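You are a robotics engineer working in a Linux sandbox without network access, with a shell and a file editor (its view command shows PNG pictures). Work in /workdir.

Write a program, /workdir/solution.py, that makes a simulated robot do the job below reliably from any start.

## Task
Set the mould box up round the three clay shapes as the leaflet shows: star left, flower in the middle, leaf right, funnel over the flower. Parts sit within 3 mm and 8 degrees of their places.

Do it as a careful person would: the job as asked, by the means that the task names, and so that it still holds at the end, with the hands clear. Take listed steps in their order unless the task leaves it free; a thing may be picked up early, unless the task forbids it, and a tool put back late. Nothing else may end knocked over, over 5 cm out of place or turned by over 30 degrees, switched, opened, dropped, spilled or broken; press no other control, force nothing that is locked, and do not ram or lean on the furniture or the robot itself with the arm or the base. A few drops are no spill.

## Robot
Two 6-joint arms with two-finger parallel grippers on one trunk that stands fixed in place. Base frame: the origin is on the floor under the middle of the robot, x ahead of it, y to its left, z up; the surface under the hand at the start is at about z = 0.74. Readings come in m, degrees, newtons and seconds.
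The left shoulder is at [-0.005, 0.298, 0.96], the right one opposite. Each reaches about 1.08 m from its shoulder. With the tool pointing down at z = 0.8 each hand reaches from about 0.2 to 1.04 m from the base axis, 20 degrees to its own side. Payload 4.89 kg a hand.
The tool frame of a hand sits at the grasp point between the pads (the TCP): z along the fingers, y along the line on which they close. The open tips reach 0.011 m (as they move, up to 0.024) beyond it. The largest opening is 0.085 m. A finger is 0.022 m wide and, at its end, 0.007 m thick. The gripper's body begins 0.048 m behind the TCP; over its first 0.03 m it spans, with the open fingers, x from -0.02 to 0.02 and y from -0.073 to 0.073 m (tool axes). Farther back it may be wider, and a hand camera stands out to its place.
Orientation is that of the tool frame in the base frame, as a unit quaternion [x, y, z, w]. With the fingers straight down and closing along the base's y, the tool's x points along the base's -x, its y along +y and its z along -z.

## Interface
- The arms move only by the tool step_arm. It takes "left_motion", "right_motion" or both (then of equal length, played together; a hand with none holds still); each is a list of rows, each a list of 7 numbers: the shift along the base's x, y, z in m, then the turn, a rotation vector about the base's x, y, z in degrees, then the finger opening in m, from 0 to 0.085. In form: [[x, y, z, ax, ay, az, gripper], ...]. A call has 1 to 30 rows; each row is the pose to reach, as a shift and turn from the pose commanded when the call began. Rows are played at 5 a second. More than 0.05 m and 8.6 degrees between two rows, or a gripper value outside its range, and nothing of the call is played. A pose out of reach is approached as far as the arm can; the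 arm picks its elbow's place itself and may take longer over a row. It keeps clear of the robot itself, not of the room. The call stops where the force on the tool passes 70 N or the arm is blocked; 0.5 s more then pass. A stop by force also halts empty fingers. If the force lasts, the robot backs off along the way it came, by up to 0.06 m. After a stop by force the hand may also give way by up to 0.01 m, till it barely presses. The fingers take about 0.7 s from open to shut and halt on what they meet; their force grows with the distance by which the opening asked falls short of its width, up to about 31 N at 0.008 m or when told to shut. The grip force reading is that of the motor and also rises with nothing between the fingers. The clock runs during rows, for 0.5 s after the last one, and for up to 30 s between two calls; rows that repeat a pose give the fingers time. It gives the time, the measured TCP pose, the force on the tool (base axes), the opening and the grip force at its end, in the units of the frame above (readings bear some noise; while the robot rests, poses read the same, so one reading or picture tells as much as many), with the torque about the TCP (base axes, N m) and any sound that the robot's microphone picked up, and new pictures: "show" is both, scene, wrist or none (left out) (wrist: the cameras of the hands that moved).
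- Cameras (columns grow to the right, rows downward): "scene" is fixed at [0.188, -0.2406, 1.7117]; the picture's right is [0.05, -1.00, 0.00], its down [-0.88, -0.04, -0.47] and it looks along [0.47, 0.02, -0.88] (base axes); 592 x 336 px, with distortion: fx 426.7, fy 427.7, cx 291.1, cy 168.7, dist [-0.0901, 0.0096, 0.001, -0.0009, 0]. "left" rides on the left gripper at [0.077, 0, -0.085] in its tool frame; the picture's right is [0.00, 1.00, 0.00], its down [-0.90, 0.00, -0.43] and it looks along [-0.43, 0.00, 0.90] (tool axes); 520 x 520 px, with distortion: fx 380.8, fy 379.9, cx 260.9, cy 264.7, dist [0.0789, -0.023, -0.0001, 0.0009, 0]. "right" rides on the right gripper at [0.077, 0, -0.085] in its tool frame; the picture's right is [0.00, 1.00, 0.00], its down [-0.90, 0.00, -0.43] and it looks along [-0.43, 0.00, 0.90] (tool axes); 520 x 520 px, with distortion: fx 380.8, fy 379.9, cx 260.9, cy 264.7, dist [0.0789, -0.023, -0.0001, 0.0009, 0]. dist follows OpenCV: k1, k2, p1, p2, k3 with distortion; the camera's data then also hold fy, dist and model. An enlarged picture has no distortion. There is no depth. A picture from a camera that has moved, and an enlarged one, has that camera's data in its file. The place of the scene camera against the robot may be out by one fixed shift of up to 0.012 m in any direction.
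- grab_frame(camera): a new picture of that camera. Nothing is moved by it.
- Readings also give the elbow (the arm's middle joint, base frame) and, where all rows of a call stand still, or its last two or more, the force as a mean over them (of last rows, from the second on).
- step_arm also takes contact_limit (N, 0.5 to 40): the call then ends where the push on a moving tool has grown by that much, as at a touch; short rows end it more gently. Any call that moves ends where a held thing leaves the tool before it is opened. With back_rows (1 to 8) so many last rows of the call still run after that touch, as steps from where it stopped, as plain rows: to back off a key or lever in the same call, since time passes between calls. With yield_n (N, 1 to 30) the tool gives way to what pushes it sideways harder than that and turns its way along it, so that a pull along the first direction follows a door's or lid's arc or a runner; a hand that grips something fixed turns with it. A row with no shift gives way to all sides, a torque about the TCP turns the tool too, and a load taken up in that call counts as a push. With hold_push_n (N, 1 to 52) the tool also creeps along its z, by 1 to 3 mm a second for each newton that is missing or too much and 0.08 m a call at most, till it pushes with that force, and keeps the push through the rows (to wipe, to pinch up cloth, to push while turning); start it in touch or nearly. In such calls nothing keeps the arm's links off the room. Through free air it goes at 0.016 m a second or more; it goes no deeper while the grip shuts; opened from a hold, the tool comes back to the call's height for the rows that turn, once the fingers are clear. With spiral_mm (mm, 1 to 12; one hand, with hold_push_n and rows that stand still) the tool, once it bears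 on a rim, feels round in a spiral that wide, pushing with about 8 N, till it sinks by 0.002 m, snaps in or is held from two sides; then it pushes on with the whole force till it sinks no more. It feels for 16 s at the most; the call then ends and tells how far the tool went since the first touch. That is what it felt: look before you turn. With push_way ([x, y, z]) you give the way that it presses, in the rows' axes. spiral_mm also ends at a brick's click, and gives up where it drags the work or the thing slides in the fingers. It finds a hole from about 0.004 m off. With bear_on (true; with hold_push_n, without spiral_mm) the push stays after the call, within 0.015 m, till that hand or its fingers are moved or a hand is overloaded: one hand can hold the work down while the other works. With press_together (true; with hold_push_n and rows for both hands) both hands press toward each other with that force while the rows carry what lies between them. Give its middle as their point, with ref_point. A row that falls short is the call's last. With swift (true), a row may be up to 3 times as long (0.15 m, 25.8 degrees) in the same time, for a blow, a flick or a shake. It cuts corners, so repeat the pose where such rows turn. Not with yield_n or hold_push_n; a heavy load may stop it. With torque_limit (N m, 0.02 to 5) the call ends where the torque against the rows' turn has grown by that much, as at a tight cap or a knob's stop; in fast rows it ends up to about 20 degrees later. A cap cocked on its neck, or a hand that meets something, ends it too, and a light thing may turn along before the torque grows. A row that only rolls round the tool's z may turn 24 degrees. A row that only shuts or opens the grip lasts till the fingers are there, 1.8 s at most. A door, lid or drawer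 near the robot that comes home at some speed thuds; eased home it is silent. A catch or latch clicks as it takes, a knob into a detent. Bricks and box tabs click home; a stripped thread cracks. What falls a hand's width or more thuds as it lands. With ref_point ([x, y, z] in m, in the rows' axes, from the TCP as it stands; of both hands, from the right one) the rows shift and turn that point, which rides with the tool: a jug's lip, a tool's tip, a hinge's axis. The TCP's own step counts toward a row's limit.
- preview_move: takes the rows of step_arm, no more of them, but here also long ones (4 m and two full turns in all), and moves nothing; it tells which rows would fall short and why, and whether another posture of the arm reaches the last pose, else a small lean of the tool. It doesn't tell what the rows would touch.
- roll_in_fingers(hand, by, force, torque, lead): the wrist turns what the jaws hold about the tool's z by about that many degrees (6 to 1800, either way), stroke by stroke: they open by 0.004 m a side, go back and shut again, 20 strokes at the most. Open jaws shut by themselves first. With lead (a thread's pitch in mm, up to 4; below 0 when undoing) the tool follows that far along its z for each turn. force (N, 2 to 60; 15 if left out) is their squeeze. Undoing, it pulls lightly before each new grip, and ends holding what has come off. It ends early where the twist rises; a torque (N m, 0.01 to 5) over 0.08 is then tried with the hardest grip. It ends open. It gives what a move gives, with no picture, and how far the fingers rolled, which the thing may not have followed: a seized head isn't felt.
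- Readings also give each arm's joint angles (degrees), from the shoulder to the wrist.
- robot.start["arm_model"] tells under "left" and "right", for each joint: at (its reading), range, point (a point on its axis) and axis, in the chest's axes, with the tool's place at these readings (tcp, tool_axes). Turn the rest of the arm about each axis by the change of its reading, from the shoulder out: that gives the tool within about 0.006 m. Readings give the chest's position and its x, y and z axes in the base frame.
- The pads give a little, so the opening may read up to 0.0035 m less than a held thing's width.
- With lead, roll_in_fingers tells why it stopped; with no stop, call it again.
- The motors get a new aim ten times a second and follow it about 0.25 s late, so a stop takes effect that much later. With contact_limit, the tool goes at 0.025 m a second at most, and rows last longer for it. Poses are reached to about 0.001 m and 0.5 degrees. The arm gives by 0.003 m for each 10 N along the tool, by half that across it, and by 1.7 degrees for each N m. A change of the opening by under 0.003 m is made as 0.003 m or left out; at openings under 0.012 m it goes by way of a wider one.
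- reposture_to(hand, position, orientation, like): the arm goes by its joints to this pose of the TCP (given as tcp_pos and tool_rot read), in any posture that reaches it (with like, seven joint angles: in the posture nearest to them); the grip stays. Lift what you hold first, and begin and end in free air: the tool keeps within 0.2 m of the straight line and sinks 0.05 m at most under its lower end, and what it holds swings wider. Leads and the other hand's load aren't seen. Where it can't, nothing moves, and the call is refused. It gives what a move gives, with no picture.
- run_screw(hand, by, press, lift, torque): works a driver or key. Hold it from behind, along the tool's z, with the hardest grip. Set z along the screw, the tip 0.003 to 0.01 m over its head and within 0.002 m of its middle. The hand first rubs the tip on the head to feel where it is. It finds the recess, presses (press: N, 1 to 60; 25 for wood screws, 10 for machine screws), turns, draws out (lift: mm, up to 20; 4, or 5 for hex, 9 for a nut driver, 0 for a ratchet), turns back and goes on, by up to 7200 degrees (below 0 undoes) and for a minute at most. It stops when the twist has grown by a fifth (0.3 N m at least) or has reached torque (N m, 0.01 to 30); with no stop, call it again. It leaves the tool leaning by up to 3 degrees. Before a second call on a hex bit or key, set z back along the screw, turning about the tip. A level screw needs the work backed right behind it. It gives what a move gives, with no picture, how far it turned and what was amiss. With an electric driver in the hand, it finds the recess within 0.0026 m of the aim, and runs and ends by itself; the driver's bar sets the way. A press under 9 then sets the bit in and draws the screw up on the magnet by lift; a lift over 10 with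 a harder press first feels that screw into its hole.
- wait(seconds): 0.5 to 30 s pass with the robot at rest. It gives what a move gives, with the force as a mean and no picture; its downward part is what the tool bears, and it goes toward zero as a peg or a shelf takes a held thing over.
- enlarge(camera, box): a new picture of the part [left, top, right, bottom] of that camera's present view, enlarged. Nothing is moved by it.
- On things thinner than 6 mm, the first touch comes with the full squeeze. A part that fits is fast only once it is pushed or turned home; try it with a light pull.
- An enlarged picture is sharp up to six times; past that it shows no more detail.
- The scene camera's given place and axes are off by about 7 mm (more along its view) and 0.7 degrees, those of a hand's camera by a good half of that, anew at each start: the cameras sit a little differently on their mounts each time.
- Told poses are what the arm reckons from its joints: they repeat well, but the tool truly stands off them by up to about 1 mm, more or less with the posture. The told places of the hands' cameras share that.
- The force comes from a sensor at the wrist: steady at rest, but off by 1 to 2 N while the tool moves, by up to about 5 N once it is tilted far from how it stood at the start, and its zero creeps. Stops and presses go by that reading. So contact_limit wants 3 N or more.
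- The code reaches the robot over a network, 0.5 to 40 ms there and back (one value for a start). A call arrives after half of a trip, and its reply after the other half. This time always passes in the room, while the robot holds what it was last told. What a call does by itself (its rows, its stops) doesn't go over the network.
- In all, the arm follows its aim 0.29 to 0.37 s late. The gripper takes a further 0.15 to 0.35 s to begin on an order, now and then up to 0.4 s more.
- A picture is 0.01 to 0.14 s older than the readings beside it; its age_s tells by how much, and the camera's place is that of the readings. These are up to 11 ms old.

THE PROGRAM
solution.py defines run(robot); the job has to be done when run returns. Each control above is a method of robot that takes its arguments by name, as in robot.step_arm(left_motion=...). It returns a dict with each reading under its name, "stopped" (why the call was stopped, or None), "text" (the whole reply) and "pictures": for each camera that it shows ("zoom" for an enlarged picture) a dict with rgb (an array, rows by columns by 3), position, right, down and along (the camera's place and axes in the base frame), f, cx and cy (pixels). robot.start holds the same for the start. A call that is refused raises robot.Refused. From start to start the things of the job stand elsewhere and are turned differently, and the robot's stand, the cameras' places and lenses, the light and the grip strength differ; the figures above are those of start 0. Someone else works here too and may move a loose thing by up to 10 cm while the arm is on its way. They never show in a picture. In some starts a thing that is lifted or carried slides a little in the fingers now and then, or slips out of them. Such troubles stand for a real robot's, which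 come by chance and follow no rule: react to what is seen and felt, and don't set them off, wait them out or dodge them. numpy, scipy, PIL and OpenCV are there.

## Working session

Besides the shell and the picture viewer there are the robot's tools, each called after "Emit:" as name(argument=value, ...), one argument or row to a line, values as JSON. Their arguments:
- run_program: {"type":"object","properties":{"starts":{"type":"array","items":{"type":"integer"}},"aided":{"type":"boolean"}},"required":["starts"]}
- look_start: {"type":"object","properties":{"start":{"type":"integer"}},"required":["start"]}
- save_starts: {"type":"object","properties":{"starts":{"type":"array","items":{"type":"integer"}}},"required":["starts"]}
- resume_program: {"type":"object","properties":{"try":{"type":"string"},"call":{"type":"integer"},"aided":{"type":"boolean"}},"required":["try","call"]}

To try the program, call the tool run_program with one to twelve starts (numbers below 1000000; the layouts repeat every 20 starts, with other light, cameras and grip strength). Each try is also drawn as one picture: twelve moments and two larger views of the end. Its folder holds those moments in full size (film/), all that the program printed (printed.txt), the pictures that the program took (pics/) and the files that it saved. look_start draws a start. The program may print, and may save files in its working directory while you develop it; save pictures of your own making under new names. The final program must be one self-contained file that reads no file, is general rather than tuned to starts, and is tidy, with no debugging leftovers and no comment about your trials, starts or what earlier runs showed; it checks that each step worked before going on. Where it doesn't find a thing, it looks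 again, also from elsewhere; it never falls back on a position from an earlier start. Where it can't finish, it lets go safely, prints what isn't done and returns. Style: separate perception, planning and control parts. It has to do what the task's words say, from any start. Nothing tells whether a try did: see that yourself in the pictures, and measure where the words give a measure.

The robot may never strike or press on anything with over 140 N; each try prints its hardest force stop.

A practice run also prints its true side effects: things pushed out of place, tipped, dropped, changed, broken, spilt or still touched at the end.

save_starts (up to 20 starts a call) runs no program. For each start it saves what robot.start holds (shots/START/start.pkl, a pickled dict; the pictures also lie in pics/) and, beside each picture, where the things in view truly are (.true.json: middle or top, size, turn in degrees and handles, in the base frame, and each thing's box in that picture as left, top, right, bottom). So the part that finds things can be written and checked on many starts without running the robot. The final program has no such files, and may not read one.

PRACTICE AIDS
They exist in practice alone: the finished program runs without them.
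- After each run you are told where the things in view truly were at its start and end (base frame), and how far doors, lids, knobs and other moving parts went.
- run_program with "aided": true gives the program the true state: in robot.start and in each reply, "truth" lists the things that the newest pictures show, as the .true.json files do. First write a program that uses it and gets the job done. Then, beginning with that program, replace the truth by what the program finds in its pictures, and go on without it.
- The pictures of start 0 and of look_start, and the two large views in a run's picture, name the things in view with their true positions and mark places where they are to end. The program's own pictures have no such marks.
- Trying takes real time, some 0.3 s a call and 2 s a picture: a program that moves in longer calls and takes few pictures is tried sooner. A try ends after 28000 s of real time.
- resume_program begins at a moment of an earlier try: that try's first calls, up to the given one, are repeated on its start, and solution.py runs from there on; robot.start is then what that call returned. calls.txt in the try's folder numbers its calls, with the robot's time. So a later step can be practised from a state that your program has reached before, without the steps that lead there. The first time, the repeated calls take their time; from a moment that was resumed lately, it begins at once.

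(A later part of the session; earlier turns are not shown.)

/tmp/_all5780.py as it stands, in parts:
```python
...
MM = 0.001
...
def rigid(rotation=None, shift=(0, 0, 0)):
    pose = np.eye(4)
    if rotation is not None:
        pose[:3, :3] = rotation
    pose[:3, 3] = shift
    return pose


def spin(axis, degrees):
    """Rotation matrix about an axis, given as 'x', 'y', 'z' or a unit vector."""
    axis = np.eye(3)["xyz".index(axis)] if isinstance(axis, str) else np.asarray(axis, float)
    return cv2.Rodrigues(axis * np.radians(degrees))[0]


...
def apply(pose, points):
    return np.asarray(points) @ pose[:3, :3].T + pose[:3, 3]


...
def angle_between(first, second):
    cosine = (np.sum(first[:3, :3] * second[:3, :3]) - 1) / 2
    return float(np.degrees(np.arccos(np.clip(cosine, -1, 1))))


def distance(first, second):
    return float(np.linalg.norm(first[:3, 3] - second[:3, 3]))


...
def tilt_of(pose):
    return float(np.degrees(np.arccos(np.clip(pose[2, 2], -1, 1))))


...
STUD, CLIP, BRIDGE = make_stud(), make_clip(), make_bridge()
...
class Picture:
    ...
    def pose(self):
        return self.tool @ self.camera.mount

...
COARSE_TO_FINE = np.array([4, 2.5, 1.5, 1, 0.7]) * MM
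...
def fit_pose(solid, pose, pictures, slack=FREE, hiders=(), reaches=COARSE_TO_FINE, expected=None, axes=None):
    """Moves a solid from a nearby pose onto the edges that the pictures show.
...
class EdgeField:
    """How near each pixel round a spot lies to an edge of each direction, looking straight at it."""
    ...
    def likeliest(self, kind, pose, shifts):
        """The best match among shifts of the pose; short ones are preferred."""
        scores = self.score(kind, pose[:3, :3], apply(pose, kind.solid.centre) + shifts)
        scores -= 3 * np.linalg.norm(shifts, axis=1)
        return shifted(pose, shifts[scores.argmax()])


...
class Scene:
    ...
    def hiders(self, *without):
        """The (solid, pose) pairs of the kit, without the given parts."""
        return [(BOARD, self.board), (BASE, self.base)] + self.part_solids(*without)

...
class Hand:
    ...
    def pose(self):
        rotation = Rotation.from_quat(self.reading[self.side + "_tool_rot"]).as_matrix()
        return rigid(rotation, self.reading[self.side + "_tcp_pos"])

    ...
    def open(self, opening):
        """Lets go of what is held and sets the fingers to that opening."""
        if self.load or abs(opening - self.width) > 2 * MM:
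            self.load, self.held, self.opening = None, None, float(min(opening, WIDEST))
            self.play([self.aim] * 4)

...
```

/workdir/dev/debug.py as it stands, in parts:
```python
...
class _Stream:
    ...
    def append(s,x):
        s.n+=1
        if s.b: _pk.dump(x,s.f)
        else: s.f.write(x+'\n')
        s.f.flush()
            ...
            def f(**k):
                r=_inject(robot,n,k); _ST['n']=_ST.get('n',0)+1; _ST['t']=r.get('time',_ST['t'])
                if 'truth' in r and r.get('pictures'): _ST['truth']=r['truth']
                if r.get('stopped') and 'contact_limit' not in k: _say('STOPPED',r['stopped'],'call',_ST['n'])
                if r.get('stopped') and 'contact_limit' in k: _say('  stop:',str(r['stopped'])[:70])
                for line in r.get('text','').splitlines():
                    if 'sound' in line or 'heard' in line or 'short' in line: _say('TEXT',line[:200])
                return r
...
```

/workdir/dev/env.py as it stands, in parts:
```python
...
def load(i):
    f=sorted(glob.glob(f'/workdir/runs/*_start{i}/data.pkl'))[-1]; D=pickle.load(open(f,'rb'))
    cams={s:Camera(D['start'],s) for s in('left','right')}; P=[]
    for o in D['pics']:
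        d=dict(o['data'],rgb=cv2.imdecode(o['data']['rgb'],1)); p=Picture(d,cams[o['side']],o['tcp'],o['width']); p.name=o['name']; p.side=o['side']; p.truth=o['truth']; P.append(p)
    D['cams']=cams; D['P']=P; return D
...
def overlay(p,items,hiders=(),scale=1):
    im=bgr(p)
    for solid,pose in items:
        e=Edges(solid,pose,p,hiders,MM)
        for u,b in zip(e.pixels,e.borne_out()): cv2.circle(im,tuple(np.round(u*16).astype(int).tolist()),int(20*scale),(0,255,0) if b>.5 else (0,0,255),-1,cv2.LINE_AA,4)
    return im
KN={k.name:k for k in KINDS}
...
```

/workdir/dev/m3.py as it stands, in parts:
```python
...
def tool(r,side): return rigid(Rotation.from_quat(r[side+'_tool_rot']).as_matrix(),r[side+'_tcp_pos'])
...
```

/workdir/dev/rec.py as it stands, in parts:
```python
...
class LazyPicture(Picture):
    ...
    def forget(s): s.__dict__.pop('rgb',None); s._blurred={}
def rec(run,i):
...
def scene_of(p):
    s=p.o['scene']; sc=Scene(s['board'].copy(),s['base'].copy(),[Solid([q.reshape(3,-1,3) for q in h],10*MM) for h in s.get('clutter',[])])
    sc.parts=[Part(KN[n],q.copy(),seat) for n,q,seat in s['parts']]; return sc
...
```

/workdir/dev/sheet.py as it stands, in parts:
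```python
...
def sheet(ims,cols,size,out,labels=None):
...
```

View /workdir/dev/a.png

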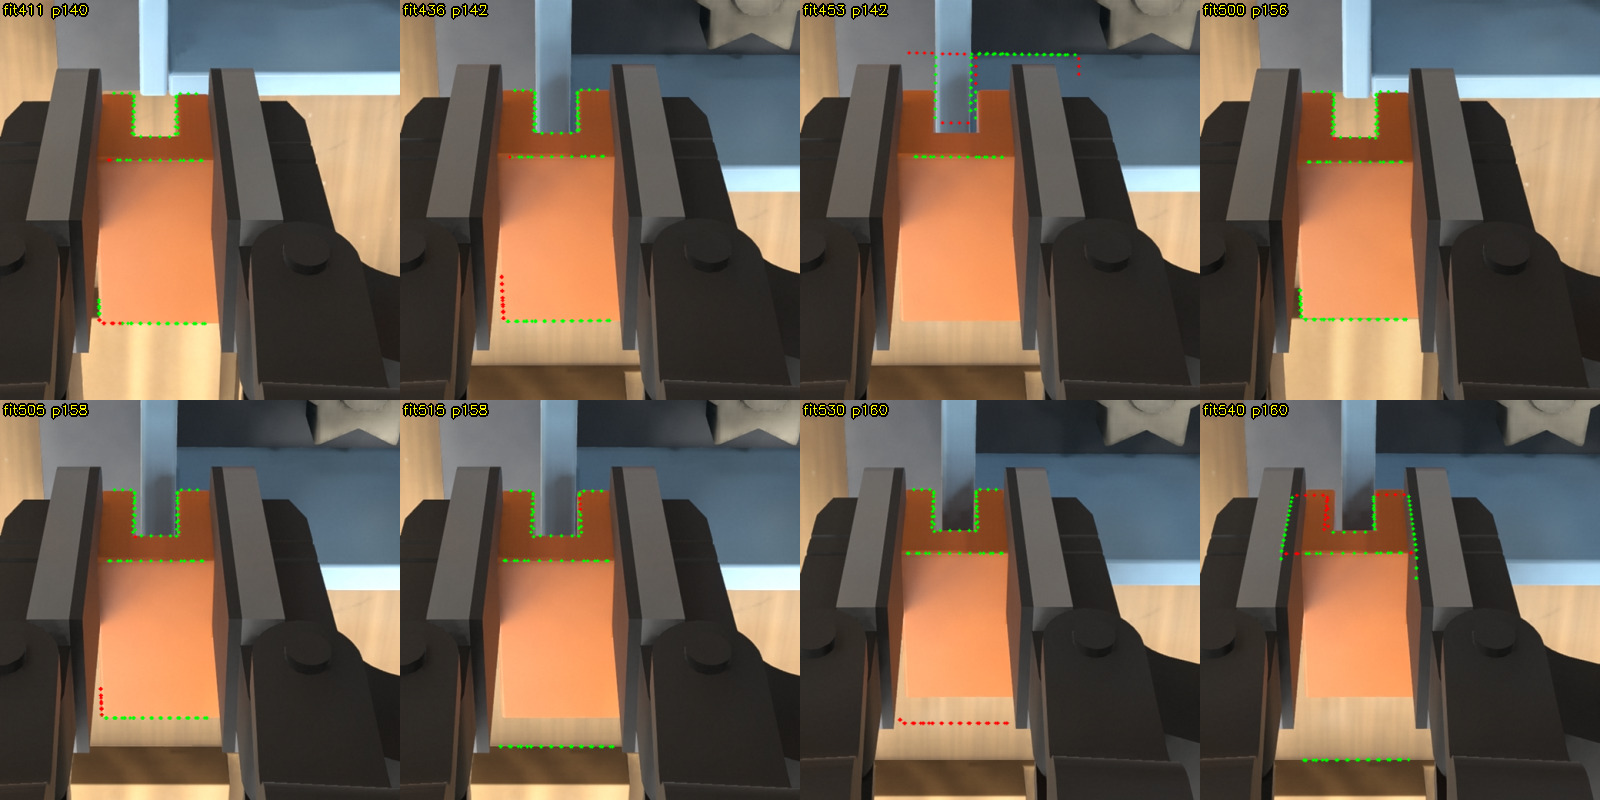

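```bash
cd /workdir; cat src/07_colours.py; sed -n '/^class EdgeField/,/^def fit_nearby/p' src/06_search.py; grep -n "def is_credible" -A22 src/0*.py; grep -l "fit_in_hand" dev/*.py; du -sh runs; ls runs | cut -d_ -f1 | uniq -c | tail -16 | tr '\n' ' '
```

```text
# =============================================================================================
# Perception: finding things by their colours
# =============================================================================================

TABLE_HEIGHT = 0.74
CELL = 2 * MM


def outline_mask(picture, solid, pose, grow=0):
    """The pixels that a solid covers, grown or shrunk by so many pixels."""
    mask = np.zeros(picture.rgb.shape[:2], np.uint8)
    for piece in solid.pieces:
        corners = apply(pose, piece)
        corners = corners[apply(inverse(picture.pose), corners)[:, 2] > 0.01]
        if len(corners) > 2:
            cv2.fillConvexPoly(mask, cv2.convexHull(np.round(picture.project(corners)).astype(np.int32)), 1)
    return (cv2.dilate if grow > 0 else cv2.erode)(mask, np.ones((2 * abs(grow) + 1,) * 2, np.uint8)) > 0


class Colours:
    """The colours of a picture as warmth (red over blue), greenness and brightness."""

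    def __init__(self, picture):
        self.picture = picture
        red, green, blue = np.log(np.moveaxis(picture.blurred(0.7), -1, 0) + 8.0)
        self.warmth, self.greenness = red - blue, green - (red + blue) / 2
        self.value = picture.blurred(0.7).max(-1)
        small = cv2.resize(self.value.astype(np.uint8), None, fx=0.25, fy=0.25, interpolation=cv2.INTER_AREA)
        self.ground = cv2.resize(cv2.medianBlur(small, 25), tuple(picture.size)).astype(np.float32)
        self.free = ~outline_mask(picture, gripper_at(picture.opening, fingers_only=True), picture.tool, 4)
        self.wood = (self.warmth > 0.3) & (self.warmth < 0.8) & (self.greenness > 0) & (self.greenness < 0.15)
        self.white = (np.abs(self.warmth) < 0.27) & (self.value > 1.25 * self.ground)
        self.cloth = (self.warmth > 0.6) & (self.greenness > 0.25)

    def of_part(self, colour, board, base):
        """Which pixels have that colour of the parts."""
        warmth, greenness, value = self.warmth, self.greenness, self.value
        if colour == "pink":
            return (greenness < -0.07) & (warmth < 0.5) & (value > 90)
        if colour == "brown":
            return (warmth > 0.5) & (greenness < -0.04 * warmth)
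        if colour == "orange":
            sides = (warmth > 0.66) & (warmth + value / 250 > 1.55) & (greenness > -0.03) & (greenness < 0.25)
            sides = cv2.morphologyEx(sides.astype(np.uint8), cv2.MORPH_OPEN, np.ones((3, 3), np.uint8))
            beside = cv2.distanceTransform(1 - sides, cv2.DIST_L2, 3) < 25 * MM / self.picture.pixel_size(board[:3, 3])
            return (sides > 0) | (beside & (value > 1.2 * self.ground) & (warmth > 0.05))   # the tops glare
        on_base = outline_mask(self.picture, BASE, base, 3)
        on_wood = outline_mask(self.picture, BOARD, board, -3) & ~on_base
        ground = self.ground.copy()
        grey = np.abs(warmth) < 0.27
        for region in (on_base, ~on_base & ~on_wood):
            if (region & grey & self.free).any():
                ground[region] = np.minimum(ground[region], 1.3 * np.median(value[region & grey & self.free]))
        light = value > np.where(on_wood, 70, np.minimum(1.22 * ground, 248))
        if colour == "pale":
            return light & grey & (warmth > -0.05) & (np.abs(greenness) < 0.07)
        tinted = (warmth < -0.17) & (greenness > 0.015) & (value > 1.05 * np.minimum(self.ground, 90))
        return tinted | (light & (warmth < 0.08) & (greenness > -0.02))     # blue faces glare, or look grey


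colours_of = functools.lru_cache(maxsize=12)(Colours)


class Plan:
    """A level grid on which pictures vote for what lies in each cell."""

    def __init__(self, frame, x0, x1, y0, y1):
        cells = np.stack(np.meshgrid(np.arange(x0, x1, CELL), np.arange(y0, y1, CELL), [0.0], indexing="ij"), -1)
        self.points = apply(frame, cells[:, :, 0])

    def votes(self, pictures, shown, usable=None, lift=0.0):
        """The share of the pictures that see a cell which show the mask there, and their number."""
        ayes, voters = np.zeros((2,) + self.points.shape[:2], np.float32)
        for picture, mask, free in zip(pictures, shown, usable or [colours_of(each).free for each in pictures]):
            pixels = picture.project(self.points + lift * UP)
            sees = sample(free.astype(np.float32), pixels) * picture.holds(pixels, 8)
            ayes += sees * sample(mask.astype(np.float32), pixels)
            voters += sees
        return ayes / np.maximum(voters, 0.5), voters

    def patches(self, mask, thinnest):
        """The cells of each connected patch of the mask, largest first, without thin strands."""
        disc = cv2.getStructuringElement(cv2.MORPH_ELLIPSE, (int(thinnest / CELL) | 1,) * 2)
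        count, labels = cv2.connectedComponents(cv2.morphologyEx(mask.astype(np.uint8), cv2.MORPH_OPEN, disc))
        return sorted((labels == k for k in range(1, count)), key=lambda cells: -cells.sum())

    def rectangle_round(self, cells):
        """The pose of the rectangle round the cells, with y along its length, and its two sizes."""
        (x, y), sizes, yaw = cv2.minAreaRect(self.points[cells][:, :2].astype(np.float32) / MM)
        yaw += 90 * (sizes[0] > sizes[1])
        return flat_pose(x * MM, y * MM, self.points[0, 0, 2], (yaw + 90) % 180 - 90), np.sort(sizes) * MM


def find_board(pictures):
    """The board's pose, or None."""
    plan = Plan(flat_pose(0, 0, TABLE_HEIGHT + BOARD_HEIGHT), 0.2, 1.2, -0.8, 0.8)
    wood = plan.patches(plan.votes(pictures, [colours_of(each).wood for each in pictures])[0] > 0.45, 6 * MM)
    if not wood:
        return None
    board, sizes = plan.rectangle_round(np.any([cells for cells in wood if cells.sum() > wood[0].sum() / 8], 0))
    return board if np.abs(sizes - np.ptp(BOARD.corners, axis=0)[:2]).max() < 0.05 else None


def find_base(pictures, board):
    """The base's rough pose: a rectangle on the board that is not wood, with its label in front."""
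    plan = Plan(shifted(board, BASE_HEIGHT * UP), -0.16, 0.16, -0.37, 0.37)
    other = plan.votes(pictures, [~colours_of(each).wood for each in pictures])[0]
    white = plan.votes(pictures, [colours_of(each).white for each in pictures])[0]
    for cells in plan.patches(other > 0.6, 70 * MM):
        pose, sizes = plan.rectangle_round(cells)
        if np.abs(sizes - np.ptp(BASE.corners, axis=0)[:2]).max() < 0.035:
            x, y, _ = np.moveaxis(apply(inverse(pose), plan.points), -1, 0)
            front, back = (white[(np.abs(x - side * 0.056) < 0.012) & (np.abs(y) < 0.03)].mean() for side in (-1, 1))
            return pose @ flat_pose(0, 0, 0, 180 * (back > front + 0.1))
    return None


def find_clutter(pictures, board):
    """Heaps of cloth beside the board, as solids in the robot's frame."""
    plan = Plan(board, -0.4, 0.2, -0.75, 0.75)
    cloth = plan.votes(pictures, [colours_of(each).cloth for each in pictures])[0] > 0.55
    heaps = []
    for cells in plan.patches(cv2.morphologyEx(np.uint8(cloth), cv2.MORPH_CLOSE, np.ones((9, 9))), 25 * MM):
        foot = cv2.approxPolyDP(cv2.convexHull(plan.points[cells][:, :2].astype(np.float32) / MM), 4, True)[:, 0]
        floor = (board[2, 3] - BOARD_HEIGHT) / MM
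        top = (foot + foot.mean(0)) / 2
        heaps.append(Solid([loft((foot, floor), (foot, floor + 25), (top, floor + 140))], 10 * MM))
    return heaps


def find_spots(colour, pictures, board, base, known):
    """Points where the pictures agree on a part's colour, apart from the known (solid, pose) pairs."""
    shown = [colours_of(picture).of_part(colour, board, base) for picture in pictures]
    usable = [colours_of(picture).free & ~np.any([outline_mask(picture, *thing, grow=3) for thing in known], 0)
              for picture in pictures]
    plan = Plan(board, -0.43, 0.165, -0.6, 0.6)
    on_base = BASE.depth(apply(inverse(base), plan.points)) < 0.01
    lifts = np.array([0, 10, 20, 32, 46, 62]) * MM
    layers = []
    for lift, likelihood in zip(lifts, (1, 1, 0.9, on_base, on_base, on_base)):
        share, voters = plan.votes(pictures, shown, usable, lift)
        layers.append(likelihood * cv2.GaussianBlur(share * np.minimum(voters / 1.9, 1), (0, 0), 1.2))
    layers, spots = np.array(layers), []
    for cells in plan.patches(layers.max(0) > 0.45, 5 * MM):
        weights = np.maximum(layers[:, cells] - 0.6 * layers[:, cells].max(), 0) ** 2
        spots.append((weights.sum(0) @ plan.points[cells] + UP * (weights.sum(1) @ lifts)) / weights.sum())
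    return spots
class EdgeField:
    """How near each pixel round a spot lies to an edge of each direction, looking straight at it."""

    def __init__(self, picture, spot, radius):
        self.eye = picture.pose[:3, 3]
        self.axes, self.span = facing(spot - self.eye), np.linalg.norm(spot - self.eye)
        self.f = TEMPLATE_RADIUS * self.span / radius
        self.half = TEMPLATE_SIZE // 2 + TEMPLATE_SHIFT
        steps = np.arange(-2 * self.half, 2 * self.half + 1) / (2 * self.f)
        rays = np.stack(np.broadcast_arrays(steps[None, :], steps[:, None], 1.0), -1) @ self.axes.T
        points = self.eye + rays * self.span
        pixels = picture.project(points)
        patch = sample(picture.blurred(max(0.6, 0.3 * picture.f / self.f)), pixels)
        right, down = (cv2.Sobel(patch, cv2.CV_32F, *order) / 4 for order in ((1, 0), (0, 1)))
        changes = np.array([np.linalg.norm(down * np.cos(a) - right * np.sin(a), axis=2)
                            for a in np.arange(EDGE_BINS) * np.pi / EDGE_BINS])
        strongest = changes.max(0) + 1e-6
        ridge = (strongest / cv2.dilate(strongest, np.ones((5, 5)))) ** 2
        strength = np.clip(strongest / (patch.mean(2) + 40) / (2 * CLEAR_CONTRAST) - 0.2, 0, 1) * ridge
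        strength *= picture.holds(pixels)
        self.maps = np.array([cv2.GaussianBlur(cv2.dilate(layer, np.ones((4, 4))), (0, 0), 1.6)[::2, ::2]
                              for layer in (strength * (changes / strongest) ** 5).astype(np.float32)])

    def best_matches(self, templates, count):
        """Rotations and lines of sight of the templates that match best."""
        windows = np.lib.stride_tricks.sliding_window_view(self.maps, (TEMPLATE_SIZE,) * 2, (1, 2))
        scores = templates.matrix @ windows.transpose(0, 3, 4, 1, 2).reshape(templates.matrix.shape[1], -1)
        for k in np.argsort(-scores.max(1))[:count]:
            row, column = np.array(np.unravel_index(scores[k].argmax(), windows.shape[1:3])) - TEMPLATE_SHIFT
            yield self.axes @ templates.rotations[k], self.axes @ [column / self.f, row / self.f, 1]

    def score(self, kind, rotation, centres):
        """How well the part, turned like that, matches with its middle at each of the centres."""
        solid, templates = kind.solid, templates_of(kind)
        index = templates.visible[np.argmax(templates.directions @ (rotation.T @ (self.eye - centres.mean(0))))]
        points = (centres[:, None] + (solid.points[index] - solid.centre) @ rotation.T - self.eye) @ self.axes
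        cells = np.round(points[..., :2] / points[..., 2:] * self.f).astype(int) + self.half
        column, row = np.moveaxis(np.clip(cells, 0, 2 * self.half), -1, 0)
        return self.maps[edge_bins(solid.tangents[index] @ rotation.T @ self.axes), row, column].mean(1)

    def likeliest(self, kind, pose, shifts):
        """The best match among shifts of the pose; short ones are preferred."""
        scores = self.score(kind, pose[:3, :3], apply(pose, kind.solid.centre) + shifts)
        scores -= 3 * np.linalg.norm(shifts, axis=1)
        return shifted(pose, shifts[scores.argmax()])


def pose_gap(kind, first, second, turns=None):
    """Shift and angle between two poses of a part, counting its symmetry."""
    shift = np.linalg.norm(apply(first, kind.solid.centre) - apply(second, kind.solid.centre))
    if len(kind.turns) > 2:
        return shift, tilt_of(inverse(first) @ second)
    return shift, min(angle_between(first, second @ flat_pose(0, 0, 0, turn)) for turn in turns or kind.turns)


def search_pose(kind, spot, pictures, hiders=(), tries=14):
    """The best fit of the part, in any attitude, near the spot."""
    solid = kind.solid
    fields = [EdgeField(picture, spot, solid.radius) for picture in pictures]
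    guesses = []
    for own in fields:
        depths = own.span + np.linspace(-1, 1, 25) * max(0.8 * solid.radius, 18 * MM)
        for rotation, ray in own.best_matches(templates_of(kind), 150):
            centres = own.eye + depths[:, None] * ray
            scores = sum(field.score(kind, rotation, centres) for field in fields)
            scores -= 0.02 * np.abs(np.linspace(-1, 1, len(depths)))
            guesses.append((scores.max(), rigid(rotation, centres[scores.argmax()] - rotation @ solid.centre)))
    all_turns = [turn + extra for turn in kind.turns for extra in (0,) + kind.look_alikes]
    tried, fits = [], []
    for _, pose in sorted(guesses, key=lambda guess: -guess[0]):
        gaps = (pose_gap(kind, pose, other, all_turns) for other in tried)
        if not any(shift < 0.2 * solid.radius and angle < 17 for shift, angle in gaps):
            tried.append(pose)
            reaches = np.r_[0.16, 0.11, 0.07] * solid.radius + 0.5 * MM
            fits.append(fit_pose(solid, pose, pictures, hiders=hiders, reaches=np.r_[reaches, 1.2 * MM]))
            if len(tried) == tries:
                break
    best = sorted(fits, key=lambda fit: -fit.support)[:3]
    variants = [fit.pose for fit in best] + [best[0].pose @ flat_pose(0, 0, 0, turn) for turn in kind.look_alikes]
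    return best_of(fit_pose(solid, pose, pictures, hiders=hiders, reaches=COARSE_TO_FINE[1:]) for pose in variants)


def fit_nearby(kind, pose, picture, slack, hiders):
src/08_scene.py:156:def is_credible(scene, kind, fit, pictures):
src/08_scene.py-157-    """Whether the pictures bear the fit out: by its edges, and where these are weak, by its colour too."""
src/08_scene.py-158-    if fit.seen < 30 or fit.support < LEAST_SUPPORT * fit.in_sight:
src/08_scene.py-159-        return False
src/08_scene.py-160-    return fit.support > 0.7 * fit.in_sight or colour_share(scene, kind, fit.pose, pictures) > 0.25
src/08_scene.py-161-
src/08_scene.py-162-
src/08_scene.py-163-def rests(scene, kind, pose):
src/08_scene.py-164-    """Whether a part in that pose would lie on something, sunk into it by no more than its peg."""
src/08_scene.py-165-    return -13 * MM < Obstacles(scene.hiders() + [(TABLE, scene.board)]).gap(kind.solid, pose, 0.01) < 5 * MM
src/08_scene.py-166-
src/08_scene.py-167-
src/08_scene.py-168-def identify(scene, colour, sightings, least=LEAST_SUPPORT):
src/08_scene.py-169-    """Adds the missing parts of that colour that fit best at the (spot, pictures) sightings."""
src/08_scene.py-170-    found = []
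src/08_scene.py-171-    for (spot, views), kind in itertools.product(sightings, KINDS):
src/08_scene.py-172-        if len(views) > 1 and kind.colour == colour and scene.missing(kind):
src/08_scene.py-173-            fit = search_pose(kind, spot, views, scene.hiders())
src/08_scene.py-174-            if rests(scene, kind, fit.pose):
src/08_scene.py-175-                score = fit.support * min(1, colour_share(scene, kind, fit.pose, views) / 0.4)
src/08_scene.py-176-                found.append((score, Part(kind, fit.pose)))
src/08_scene.py-177-    for score, part in sorted(found, key=lambda pair: -pair[0]):
src/08_scene.py-178-        if score > least and scene.missing(part.kind) and not scene.holds(part.middle, colour):
dev/b4.py
dev/q6.py
13G	runs
     10 013      10 014       8 015       8 016       8 017       8 018       1 019       1 020      10 021       1 022       1 023      10 024       6 025      10 026      10 027 
```

```bash
cd /workdir; cat src/04_pictures.py; grep -n "def hides" -B1 -A16 src/01_geometry.py; grep -n "^class Solid" -A28 src/01_geometry.py
```

```text
# =============================================================================================
# Perception: pictures
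# =============================================================================================

class Camera:
    """A hand camera: its lens, and its mount in the tool frame as told and as calibrated."""

    def __init__(self, start, side):
        data = start["pictures"][side]
        tool = rigid(Rotation.from_quat(start[side + "_tool_rot"]).as_matrix(), start[side + "_tcp_pos"])
        self.told_mount = inverse(tool) @ rigid(camera_axes(data), data["position"])
        self.mount = self.told_mount.copy()
        self.f, self.centre = data["f"], np.array([data["cx"], data["cy"]])
        self.size = np.array(data["rgb"].shape[1::-1])


def camera_axes(data):
    return Rotation.from_matrix(np.stack([data["right"], data["down"], data["along"]], 1)).as_matrix()


class Picture:
    """A hand-camera picture free of distortion, with the tool's pose when it was taken."""

    def __init__(self, data, camera, tcp, opening):
        self.camera, self.opening = camera, opening
        self.tool = rigid(camera_axes(data) @ camera.told_mount[:3, :3].T, tcp)
        self.f, self.centre = float(data["f"]), np.array([data["cx"], data["cy"]], float)
        self.rgb = np.asarray(data["rgb"], np.uint8)
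        if data.get("dist") is not None:
            lens = np.array([[self.f, 0, self.centre[0]], [0, data.get("fy", self.f), self.centre[1]], [0, 0, 1]])
            ideal = np.array([[self.f, 0, self.centre[0]], [0, self.f, self.centre[1]], [0, 0, 1]])
            maps = cv2.initUndistortRectifyMap(lens, np.asarray(data["dist"], float), None, ideal,
                                               self.rgb.shape[1::-1], cv2.CV_32FC1)
            self.rgb = cv2.remap(self.rgb, *maps, cv2.INTER_LINEAR, borderMode=cv2.BORDER_REPLICATE)
        self.size = np.array(self.rgb.shape[1::-1])

    @property
    def pose(self):
        return self.tool @ self.camera.mount

    def project(self, points):
        local = apply(inverse(self.pose), points)
        return local[..., :2] / np.maximum(local[..., 2:], 1e-3) * self.f + self.centre

    def pixel_size(self, point):
        """The length that one pixel spans at that point."""
        return max(apply(inverse(self.pose), point)[2], 0.02) / self.f

    def holds(self, pixels, border=3):
        return np.all((pixels >= border) & (pixels < self.size - border), axis=-1)

    def blurred(self, sigma):
        return blurred_picture(self, 2 ** (round(2 * np.log2(sigma)) / 2))

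    def behind_fingers(self, points, margin=1.2 * MM):
        to_tool = inverse(self.tool)
        fingers = gripper_at(self.opening, fingers_only=True)
        return fingers.hides(apply(to_tool, points), self.camera.mount[:3, 3], margin)


@functools.lru_cache(maxsize=14)
def blurred_picture(picture, sigma):
    return cv2.GaussianBlur(picture.rgb.astype(np.float32), (0, 0), sigma)


def sample(image, pixels):
    pixels = np.asarray(pixels, np.float32)
    grid = pixels.reshape(len(pixels), -1, 2)
    values = cv2.remap(image, grid[..., 0], grid[..., 1], cv2.INTER_LINEAR, borderMode=cv2.BORDER_REPLICATE)
    return values.reshape(pixels.shape[:-1] + image.shape[2:])
168-
169:    def hides(self, points, eye, margin=-0.2 * MM):
170-        """Which points the solid, grown by margin, hides from the eye (all in its own frame)."""
171-        heights = points @ self.planes[:, :3].T - self.planes[:, 3] - margin
172-        slopes = (eye - points) @ self.planes[:, :3].T
173-        slopes[np.abs(slopes) < 1e-9] = 1e-9
174-        crossing = -heights / slopes
175-        enter = np.maximum.reduceat(np.where(slopes < 0, crossing, 0.0), self.starts, axis=1)
176-        leave = np.minimum.reduceat(np.where(slopes > 0, crossing, 1.0), self.starts, axis=1)
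177-        return (np.maximum(enter, 0) < np.minimum(leave, 1)).any(1)
178-
179-    def visible_edges(self, eye):
180-        """Indices of the edge points seen from the eye, and which of them lie on a contour."""
181-        rays = eye - self.points
182-        left, right = np.sum(rays * self.left, 1) > 0, np.sum(rays * self.right, 1) > 0
183-        index = np.flatnonzero((left != right) | (left & self.sharp))
184-        index = index[~self.hides(self.points[index], eye)]
185-        return index, (left != right)[index]
129:class Solid:
130-    """A union of convex pieces, with points along its edges for matching against pictures."""
131-
132-    def __init__(self, pieces, spacing=1.5 * MM, drawn=()):
133-        self.lofts, self.pieces = pieces, [piece.reshape(-1, 3) for piece in pieces]
134-        self.corners = np.vstack(self.pieces)
135-        self.centre = (self.corners.min(0) + self.corners.max(0)) / 2
136-        self.radius = float(np.linalg.norm(self.corners - self.centre, axis=1).max())
137-        planes, edges = zip(*map(faces_and_edges, pieces))
138-        self.starts = np.cumsum([0] + [len(p) for p in planes[:-1]])
139-        self.planes = np.vstack(planes)
140-        self.points, self.tangents, self.left, self.right = self._edge_points(np.concatenate(edges), spacing, drawn)
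141-        self.sharp = np.sum(self.left * self.right, 1) < np.cos(np.radians(40))
142-
143-    def _edge_points(self, edges, spacing, drawn):
144-        """Samples the edges that lie on the outside, and outlines drawn on upward faces."""
145-        def sample(edges):
146-            counts = np.maximum(1, np.round(np.linalg.norm(edges[:, 1] - edges[:, 0], axis=1) / spacing)).astype(int)
147-            share = np.concatenate([(np.arange(n) + 0.5) / n for n in counts])[:, None]
148-            start, end, left, right = np.repeat(edges, counts, 0).transpose(1, 0, 2)
149-            return start + share * (end - start), unit(end - start), left, right
150-
151-        points, tangents, left, right = sample(edges)
152-        outside = np.ones(len(points), bool)
153-        for face, other in ((left, right), (right, left)):
154-            along_face = -unit(other - face * np.sum(face * other, 1, keepdims=True))
155-            outside &= self.depth(points + 0.05 * MM * (face + along_face)) > 0
156-        found = [values[outside] for values in (points, tangents, left, right)]
157-        for outline in drawn:
```

```bash
cd /workdir/dev; export PYTHONPATH=.:$PYTHONPATH; cat b4.py | head -50; sed -n 140,156p ../src/08_scene.py; python3 - <<'E'
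from rec import *
R=rec('027',88); p=R['P'][158]; print(p.o['where'],p.o['load']); print([t for t in p.o['truth'] if 'clip' in t['name']]); print(apply(p.tool@p.o['held'],CLIP.solid.centre))
E
df -h /workdir | tail -1
```

```text
from rec import *
for a in sys.argv[1:]:
    run,i=a.split(':'); R=rec(run,i); S=collections.defaultdict(list); ims=[];lab=[]
    for p in R['P']:
        if not p.o['where'].endswith('measure_load'): continue
        sc=scene_of(p); kind=KN[p.o['load']]; pose=p.tool@p.o['held']
        q=min([q for q in sc.parts if q.kind is kind and q.seat is None],key=lambda q:distance(q.pose,pose))
        t=time.time(); f=fit_in_hand(kind,pose,p,sc.hiders(q)); t=time.time()-t
        d=p.tool[:3,:3].T@(apply(f.pose,kind.solid.centre)-apply(pose,kind.solid.centre))*1e3; r=p.tool[:3,:3].T@turn_between(pose,f.pose)
        if np.abs(d).max()>1.5 or np.abs(r).max()>4 or f.support<.7*f.in_sight:
            print(i,p.n,kind.name,f'{f.support:.2f}/{f.in_sight:.2f}',d.round(1),r.round(1),f'{t:.1f}s')
            cv2.imwrite(f'/tmp/ih_{i}_{p.n}.png',overlay(p,[(kind.solid,f.pose)],scale=1.5))
        p._blurred={}
        pose = scene.board @ slot
        views = best_pictures(pose[:3, 3] + 0.05 * UP, pictures, scene.hiders(), 4)
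        if views and not any(part.kind in WALLS and distance(part.pose, pose) < 0.025 for part in scene.parts):
            fit, kind = max(((fit_pose(kind.solid, pose, views, slack, scene.hiders(), COARSE_TO_FINE[1:]), kind)
                             for kind in WALLS), key=lambda pair: pair[0].support)
            if fit.support > LEAST_SUPPORT and colour_share(scene, kind, fit.pose, views) > 0.6 and scene.missing(kind):
                scene.parts.append(Part(kind, fit.pose))


def colour_share(scene, kind, pose, pictures):
    """How much of the part's outline has its colour in the pictures."""
    shown = [colours_of(picture).of_part(kind.colour, scene.board, scene.base)
             [outline_mask(picture, kind.solid, pose) & colours_of(picture).free] for picture in pictures]
    return float(np.mean([pixels.sum() / max(len(pixels), 1) for pixels in shown]))


def is_credible(scene, kind, fit, pictures):
advance/mount/insert/measure_load clip
[{'name': 'orange corner clip', 'centre': [0.822, -0.212, 0.761], 'size': [0.033, 0.033, 0.018], 'yaw': -33.0, 'tilt': 0, 'foot_top_z': [0.752, 0.77]}, {'name': 'orange corner clip', 'centre': [0.695, -0.139, 0.811], 'size': [0.033, 0.033, 0.018], 'yaw': 0.0, 'tilt': 0, 'foot_top_z': [0.802, 0.82]}, {'name': 'orange corner clip', 'centre': [0.845, -0.071, 0.761], 'size': [0.033, 0.033, 0.018], 'yaw': -23.0, 'tilt': 0, 'foot_top_z': [0.752, 0.77]}, {'name': 'orange corner clip', 'centre': [0.762, -0.019, 0.829], 'size': [0.033, 0.033, 0.018], 'yaw': -179.0, 'tilt': 1, 'foot_top_z': [0.819, 0.838]}]
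[ 0.762 -0.02   0.829]
/dev/vda        252G   14G   68G  18% /
```

```bash
cd /workdir/dev; export PYTHONPATH=.:$PYTHONPATH; cat > ih_collect.py <<'E'
from rec import *
part=int(sys.argv[1]); dirs=sorted(d for d in glob.glob('/workdir/runs/0[12]*_start*') if os.path.exists(d+'/rec.pkl') and int(d.split('/')[-1][:3])>=13)[part::2]
out=[]
def words(k): return k.name.split()
for d in dirs:
    run,i=d.split('/')[-1].split('_start')
    try: R=rec(run,i)
    except Exception as e: print('skip',d,e); continue
    last=None
    for p in R['P']:
        if not p.o['where'].endswith('measure_load') or not p.o.get('truth') or p.o['load'] is None: continue
        sc=scene_of(p); kind=KN[p.o['load']]; pose=p.tool@p.o['held']; c=apply(pose,kind.solid.centre)
        ts=[t for t in p.o['truth'] if all(w in t['name'] for w in words(kind))]
        if not ts: continue
        t=min(ts,key=lambda t:np.linalg.norm(np.array(t['centre'])-c))
        qs=[q for q in sc.parts if q.kind is kind and q.seat is None]
        if not qs: continue
        q=min(qs,key=lambda q:distance(q.pose,pose)); hiders=sc.hiders(q)
        solid,axes=kind.solid,p.tool[:3,:3]
        firm = np.r_[0.8 * MM, 0.4 * MM, 0.6 * MM, np.radians([0.6, 2.5, 2])]
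        loose = np.r_[4 * MM, 0.4 * MM, 4 * MM, np.radians([1, 15, 8])]
        fit=fit_pose(solid,pose,[p],firm,hiders,COARSE_TO_FINE[1:],axes=axes); slid=[]
        err=np.linalg.norm(apply(fit.pose,solid.centre)-t['centre'])
        tup=lambda f:(f.pose,f.support,f.seen,f.in_sight)
        e=dict(run=run,i=i,n=p.n,kind=kind.name,pose=pose,truth=t,firm=tup(fit),where=p.o['where'],tool=p.tool)
        if fit.support<=.9*fit.in_sight or err>2.5*MM:
            edges,starts=EdgeField(p,c,solid.radius),[pose]
            slides = np.array([(x, 0, z) for x in range(-14, 15) for z in range(-14, 27)]) * MM @ axes.T
            for angle in range(-72,73,8):
                rot=spin(axes[:,1],angle)@pose[:3,:3]; starts.append(edges.likeliest(kind,rigid(rot,c-rot@solid.centre),slides))
            e['slid']=[tup(fit_pose(solid,s,[p],loose,hiders,axes=axes)) for s in starts]
            e['o']=p.o; e['mount']=p.camera.mount
        out.append(e); p.forget()
    print(d,len(out),flush=True); del R
pickle.dump(out,open(f'/tmp/ih{part}.pkl','wb'))
E
(timeout 570 python3 ih_collect.py 0 > /tmp/c0.txt 2>&1 & timeout 570 python3 ih_collect.py 1 > /tmp/c1.txt 2>&1; wait); tail -n2 /tmp/c0.txt /tmp/c1.txt; ls -la /tmp/ih?.pkl
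```

```text
==> /tmp/c0.txt <==
/workdir/runs/027_start86 1242
/workdir/runs/027_start88 1276

==> /tmp/c1.txt <==
/workdir/runs/027_start85 1264
/workdir/runs/027_start87 1292
-rw-r--r-- 1 agent agent 146865240 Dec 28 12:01 /tmp/ih0.pkl
-rw-r--r-- 1 agent agent 148057860 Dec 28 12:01 /tmp/ih1.pkl
```

```bash
cd /workdir/dev; export PYTHONPATH=.:$PYTHONPATH; cat > ih.py <<'E'
from rec import *
E=pickle.load(open('/tmp/ih0.pkl','rb'))+pickle.load(open('/tmp/ih1.pkl','rb'))
def err(e,pose): 
    s=KN[e['kind']].solid
    return np.linalg.norm(apply(pose,s.centre)-e['truth']['centre'])*1e3
def disp(e,pose):
    s=KN[e['kind']].solid
    return np.linalg.norm(apply(pose,s.centre)-apply(e['pose'],s.centre))*1e3, angle_between(pose,e['pose'])
class Cam: pass
def pic(e):
    o=e['o']; p=LazyPicture.__new__(LazyPicture); p.camera=Cam(); p.camera.mount=e['mount']; p.opening=o['opening']; p.tool=o['tool']; p.f=o['f']; p.centre=o['centre']; p._blurred={}; p.o=o; p.n=e['n']; return p
E
cat > ih1.py <<'E'
from ih import *
print(len(E),'events;',sum('slid' in e for e in E),'with search')
for k in KN:
    es=[e for e in E if e['kind']==k]; s=np.array([e['firm'][1]/e['firm'][3] for e in es]); er=np.array([err(e,e['firm'][0]) for e in es])
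    print(k,len(es),'support pct',np.percentile(s[er<3],[0,1,5,25,50]).round(2),'err median',np.median(er).round(1),'n err>3',(er>3).sum())
for e in sorted(E,key=lambda e:(e['kind'],e['run'],e['i'],e['n'])):
    if 'slid' not in e: continue
    f=e['firm']; b=max(e['slid'],key=lambda s:s[1]); took=f[1]<=.9*f[3] and b[1]>f[1]+.07
    ef,eb=err(e,f[0]),err(e,b[0])
    if ef>3 or (took and eb>2.5):
        print(f"{e['kind']:10} {e['run']}:{e['i']:3} p{e['n']:3} firm {f[1]/f[3]:.2f} n{f[2]:3} err {ef:4.1f} | slid {b[1]/b[3]:.2f} n{b[2]:3} err {eb:4.1f} disp {disp(e,b[0])[0]:4.1f} {disp(e,b[0])[1]:3.0f} {'TOOK' if took else ''} | best possible {min(err(e,s[0]) for s in e['slid']):.1f}")
E
python3 ih1.py
```

```text
2568 events; 821 with search
stud 412 support pct [0.82 0.87 0.9  0.92 0.94] err median 1.0 n err>3 2
star 179 support pct [0.75 0.76 0.81 0.86 0.89] err median 1.6 n err>3 2
flower 185 support pct [0.66 0.69 0.72 0.76 0.78] err median 1.4 n err>3 6
leaf 207 support pct [0.61 0.63 0.68 0.77 0.8 ] err median 1.0 n err>3 0
long wall 394 support pct [0.82 0.87 0.9  0.96 0.99] err median 1.0 n err>3 29
short wall 339 support pct [0.72 0.86 0.93 0.97 0.99] err median 0.8 n err>3 20
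clip 687 support pct [0.7  0.82 0.92 0.96 0.98] err median 0.8 n err>3 15
bridge 165 support pct [0.56 0.61 0.69 0.77 0.82] err median 0.8 n err>3 0
clip       013:5   p125 firm 0.27 n117 err 10.5 | slid 0.97 n135 err  0.6 disp 10.7  18 TOOK | best possible 0.6
clip       014:32  p122 firm 0.85 n110 err  0.8 | slid 0.98 n 54 err 12.3 disp 11.9  61 TOOK | best possible 0.7
clip       015:22  p229 firm 0.54 n232 err  8.3 | slid 0.98 n206 err  0.5 disp  8.3  12 TOOK | best possible 0.5
clip       017:45  p191 firm 0.46 n130 err 10.4 | slid 0.68 n 87 err 19.7 disp 19.0  31 TOOK | best possible 2.5
clip       017:49  p285 firm 0.76 n 91 err  0.6 | slid 0.91 n 64 err  7.1 disp  6.2  28 TOOK | best possible 0.7
clip       017:49  p287 firm 1.00 n 64 err  4.3 | slid 1.00 n 63 err  4.2 disp  2.6   6  | best possible 0.5
clip       017:49  p289 firm 1.00 n 63 err  4.8 | slid 1.00 n 63 err  4.8 disp  0.1   0  | best possible 0.6
clip       017:49  p291 firm 1.00 n 64 err  3.7 | slid 1.00 n 64 err  3.8 disp  0.1   0  | best possible 1.2
clip       017:49  p293 firm 1.00 n 64 err  5.1 | slid 1.00 n 64 err  5.2 disp  0.2   0  | best possible 0.8
clip       017:49  p295 firm 1.00 n 63 err  4.0 | slid 1.00 n 63 err  4.1 disp  0.3   0  | best possible 0.7
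clip       017:49  p297 firm 1.00 n 64 err  5.0 | slid 1.00 n 64 err  5.0 disp  0.0   0  | best possible 0.9
clip       017:49  p299 firm 1.00 n 64 err  4.2 | slid 1.00 n 52 err  2.8 disp  1.5   9  | best possible 0.8
clip       017:49  p301 firm 1.00 n 64 err  5.0 | slid 1.00 n 64 err  5.0 disp  0.0   0  | best possible 0.2
clip       024:72  p134 firm 0.22 n114 err 23.0 | slid 0.91 n125 err  1.0 disp 22.3  52 TOOK | best possible 1.0
clip       025:71  p170 firm 0.62 n115 err 19.1 | slid 0.92 n 53 err 20.2 disp  6.9  41 TOOK | best possible 2.0
clip       027:82  p172 firm 0.23 n235 err 14.1 | slid 0.96 n172 err  0.2 disp 13.2  25 TOOK | best possible 0.1
clip       027:88  p142 firm 0.74 n119 err  0.6 | slid 0.87 n 89 err 28.4 disp 28.3  59 TOOK | best possible 0.5
clip       027:88  p158 firm 0.79 n115 err  0.5 | slid 0.97 n 94 err 12.9 disp 12.4   4 TOOK | best possible 0.6
clip       027:88  p160 firm 0.44 n 98 err 13.2 | slid 0.82 n130 err 26.0 disp 12.7   7 TOOK | best possible 0.1
flower     013:14  p 75 firm 0.67 n 56 err  2.5 | slid 0.80 n 82 err 10.0 disp  8.7  31 TOOK | best possible 2.5
flower     016:38  p 76 firm 0.66 n 76 err  1.9 | slid 0.82 n125 err  7.7 disp  7.1  58 TOOK | best possible 2.0
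flower     016:39  p 52 firm 0.84 n187 err  3.4 | slid 0.85 n187 err  2.5 disp  2.8   1  | best possible 2.3
flower     016:42  p 89 firm 0.61 n178 err  4.5 | slid 0.76 n181 err  1.6 disp  6.2   3 TOOK | best possible 1.6
flower     021:62  p 59 firm 0.27 n182 err  6.2 | slid 0.75 n189 err  2.3 disp  4.7   0 TOOK | best possible 2.3
flower     024:67  p 63 firm 0.55 n184 err  4.9 | slid 0.78 n185 err  0.9 disp  4.7   0 TOOK | best possible 0.8
flower     025:71  p 84 firm 0.59 n184 err  4.4 | slid 0.76 n186 err  1.4 disp  3.4   0 TOOK | best possible 1.3
flower     025:72  p102 firm 0.64 n182 err  3.1 | slid 0.77 n182 err  1.4 disp  3.4   1 TOOK | best possible 0.7
leaf       017:51  p 92 firm 0.64 n 36 err  1.2 | slid 0.74 n 57 err 18.0 disp 18.1  32 TOOK | best possible 1.8
long wall  014:33  p 76 firm 0.98 n122 err  4.9 | slid 0.98 n121 err  6.3 disp  2.0   1  | best possible 3.5
long wall  016:40  p108 firm 0.92 n132 err  6.5 | slid 0.97 n129 err  2.8 disp  4.0   4  | best possible 2.5
long wall  016:40  p110 firm 0.92 n133 err  7.0 | slid 0.97 n130 err  3.2 disp  3.9   5  | best possible 3.1
long wall  016:40  p112 firm 0.97 n129 err  3.5 | slid 0.97 n129 err  3.9 disp  0.6   1  | best possible 3.5
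long wall  016:40  p114 firm 0.97 n130 err  3.1 | slid 0.97 n130 err  3.1 disp  0.1   0  | best possible 1.1
long wall  016:40  p116 firm 0.97 n130 err  3.3 | slid 0.97 n129 err  3.1 disp  0.3   0  | best possible 1.1
long wall  016:40  p118 firm 0.97 n130 err  3.4 | slid 0.97 n129 err  3.0 disp  0.6   1  | best possible 2.7
long wall  016:40  p120 firm 0.95 n129 err  3.1 | slid 0.97 n127 err  6.0 disp  5.3   0  | best possible 1.8
long wall  017:50  p148 firm 0.96 n127 err  4.1 | slid 0.98 n131 err  3.1 disp  0.9   3  | best possible 2.4
long wall  017:50  p150 firm 0.96 n127 err  3.6 | slid 0.97 n131 err  2.7 disp  0.7   3  | best possible 0.7
long wall  017:50  p152 firm 0.97 n127 err  4.0 | slid 0.98 n128 err  2.4 disp  2.3   3  | best possible 1.7
long wall  017:50  p154 firm 0.96 n127 err  3.9 | slid 0.99 n131 err  2.1 disp  2.1   2  | best possible 0.6
long wall  017:50  p156 firm 0.96 n127 err  4.5 | slid 0.99 n131 err  2.8 disp  2.1   2  | best possible 0.3
long wall  017:50  p158 firm 0.96 n127 err  4.8 | slid 0.98 n131 err  2.7 disp  2.1   2  | best possible 1.1
long wall  017:50  p160 firm 0.96 n127 err  4.7 | slid 0.99 n131 err  2.7 disp  2.3   2  | best possible 1.2
long wall  017:50  p162 firm 0.96 n127 err  4.9 | slid 0.99 n131 err  2.8 disp  2.2   2  | best possible 1.3
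long wall  017:50  p164 firm 0.96 n127 err  4.0 | slid 0.98 n131 err  1.4 disp  2.8   1  | best possible 0.9
long wall  017:51  p136 firm 0.80 n149 err 12.2 | slid 0.90 n133 err  1.0 disp 11.3   0 TOOK | best possible 1.0
long wall  017:51  p145 firm 0.89 n 99 err  4.5 | slid 1.00 n 91 err  1.4 disp  6.5   1 TOOK | best possible 1.2
long wall  018:53  p157 firm 0.88 n 91 err  2.3 | slid 0.96 n 96 err  6.0 disp  3.4   7 TOOK | best possible 6.0
long wall  018:53  p159 firm 0.96 n 96 err  5.7 | slid 0.97 n 96 err  5.1 disp  0.9   0  | best possible 5.0
long wall  018:53  p189 firm 0.58 n 99 err 16.0 | slid 0.95 n 92 err  1.8 disp 15.6   1 TOOK | best possible 1.8
long wall  018:53  p191 firm 0.90 n 97 err  8.0 | slid 1.00 n 87 err  0.6 disp  6.4   3  | best possible 0.6
long wall  018:53  p193 firm 0.93 n100 err  8.9 | slid 0.97 n 87 err  1.3 disp  8.5   1  | best possible 1.3
long wall  018:53  p195 firm 0.89 n100 err 10.7 | slid 0.99 n 86 err  0.9 disp  9.3   2 TOOK | best possible 0.9
long wall  024:66  p 76 firm 0.89 n121 err  1.5 | slid 0.99 n121 err  2.7 disp  4.7   1 TOOK | best possible 0.6
long wall  024:66  p 78 firm 0.99 n121 err  3.3 | slid 0.99 n118 err  4.1 disp  1.2   1  | best possible 2.2
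long wall  024:70  p 78 firm 0.85 n 85 err  8.5 | slid 0.94 n 94 err  3.4 disp  6.2   4 TOOK | best possible 3.1
long wall  024:70  p 80 firm 0.94 n 93 err  4.1 | slid 0.97 n 95 err  5.0 disp  1.9   1  | best possible 3.9
long wall  024:72  p 83 firm 0.69 n 97 err  8.2 | slid 0.99 n 87 err  0.6 disp  9.6   0 TOOK | best possible 0.6
long wall  025:91  p 83 firm 0.88 n 84 err  7.3 | slid 1.00 n 80 err  0.5 disp  8.6   0 TOOK | best possible 0.5
long wall  027:88  p106 firm 0.89 n124 err  0.6 | slid 0.98 n125 err  4.4 disp  4.8   1 TOOK | best possible 2.3
short wall 014:28  p 91 firm 0.83 n 79 err  5.0 | slid 0.95 n 84 err  1.8 disp  7.1   0 TOOK | best possible 1.7
short wall 015:34  p223 firm 0.77 n 91 err  7.2 | slid 0.97 n 84 err  1.7 disp  6.0   0 TOOK | best possible 1.7
short wall 015:35  p197 firm 0.85 n 84 err  5.9 | slid 0.95 n 83 err  0.8 disp  5.9   1 TOOK | best possible 0.7
short wall 016:39  p120 firm 0.90 n 84 err  3.7 | slid 0.96 n 83 err  0.5 disp  4.1   1  | best possible 0.5
short wall 017:45  p155 firm 0.77 n 53 err  5.1 | slid 0.97 n 48 err  1.1 disp  4.9   3 TOOK | best possible 1.1
short wall 018:44  p128 firm 0.72 n 74 err  1.4 | slid 0.87 n 66 err  4.7 disp  5.0  72 TOOK | best possible 0.3
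short wall 018:44  p130 firm 0.76 n 51 err 12.0 | slid 0.87 n 47 err 11.5 disp  9.4  17 TOOK | best possible 7.9
short wall 018:44  p132 firm 0.85 n 47 err 13.0 | slid 0.86 n 47 err 12.8 disp  0.9   1  | best possible 8.2
short wall 018:44  p134 firm 0.77 n 46 err 12.3 | slid 0.88 n 45 err 10.7 disp  9.5  16 TOOK | best possible 8.0
short wall 018:44  p136 firm 0.91 n 41 err 10.0 | slid 0.96 n 46 err  6.5 disp  3.6  10  | best possible 4.1
short wall 018:44  p138 firm 0.96 n 40 err  9.8 | slid 0.98 n 46 err  6.8 disp  3.5   9  | best possible 3.6
short wall 018:44  p140 firm 0.91 n 42 err  8.8 | slid 0.99 n 46 err  1.4 disp  9.8   6  | best possible 1.4
short wall 018:44  p142 firm 0.96 n 42 err  8.4 | slid 0.96 n 46 err  6.9 disp  2.5   6  | best possible 4.4
short wall 018:44  p144 firm 0.86 n 42 err  9.3 | slid 0.94 n 45 err  8.9 disp  3.4   8 TOOK | best possible 4.7
short wall 021:63  p150 firm 0.88 n 87 err  3.3 | slid 1.00 n 82 err  1.1 disp  5.1   0 TOOK | best possible 0.9
short wall 027:86  p102 firm 0.92 n 84 err  4.6 | slid 0.98 n 82 err  1.3 disp  4.7   0  | best possible 1.2
short wall 027:86  p104 firm 0.94 n 81 err  4.4 | slid 1.00 n 82 err  0.5 disp  4.8   1  | best possible 0.5
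short wall 027:86  p106 firm 0.88 n 55 err  6.5 | slid 0.92 n 50 err  2.2 disp  5.6   0  | best possible 2.2
short wall 027:86  p108 firm 0.90 n 56 err  5.7 | slid 0.98 n 50 err  0.4 disp  6.7   5  | best possible 0.4
short wall 027:86  p110 firm 0.92 n 55 err  5.6 | slid 1.00 n 49 err  0.5 disp  6.0   6  | best possible 0.5
short wall 027:86  p112 firm 0.91 n 49 err  5.4 | slid 0.96 n 46 err  4.3 disp  2.1   1  | best possible 3.0
star       014:32  p 57 firm 0.86 n165 err  3.1 | slid 0.90 n167 err  1.4 disp  3.9   1  | best possible 1.4
star       016:39  p 83 firm 0.91 n161 err  3.1 | slid 0.91 n161 err  3.1 disp  0.1   0  | best possible 3.1
stud       015:27  p 45 firm 0.74 n 57 err  5.4 | slid 0.82 n 64 err  9.5 disp  6.4  78 TOOK | best possible 3.5
stud       015:27  p 47 firm 0.82 n 59 err  5.0 | slid 0.84 n 46 err  1.4 disp  6.3  57  | best possible 1.4
```

```bash
cd /workdir/dev; export PYTHONPATH=.:$PYTHONPATH; cat > ih2.py <<'E'
from ih import *
want=[tuple(a.split(':')) for a in sys.argv[1:]]; ims=[];lab=[]
for run,i,n in want:
    e=next(e for e in E if (e['run'],e['i'],str(e['n']))==(run,i,n)); p=pic(e); s=KN[e['kind']].solid
    b=max(e['slid'],key=lambda s:s[1])
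    for name,f in(('firm',e['firm']),('slid',b)):
        ims.append(overlay(p,[(s,f[0])],scale=1.3)); d=e['tool'][:3,:3].T@(apply(f[0],s.centre)-e['truth']['centre'])*1e3
        lab.append(f"{i}:{n} {name} {f[1]:.2f} err {d.round(1)} t{tilt_of(f[0]):.0f}/{e['truth']['tilt']}")
sheet(ims,4,400,'a.png',lab)
E
python3 ih2.py 027:86:104 027:86:110 027:88:106 018:53:157 017:50:156 024:70:80
```

```text
(no output)
```

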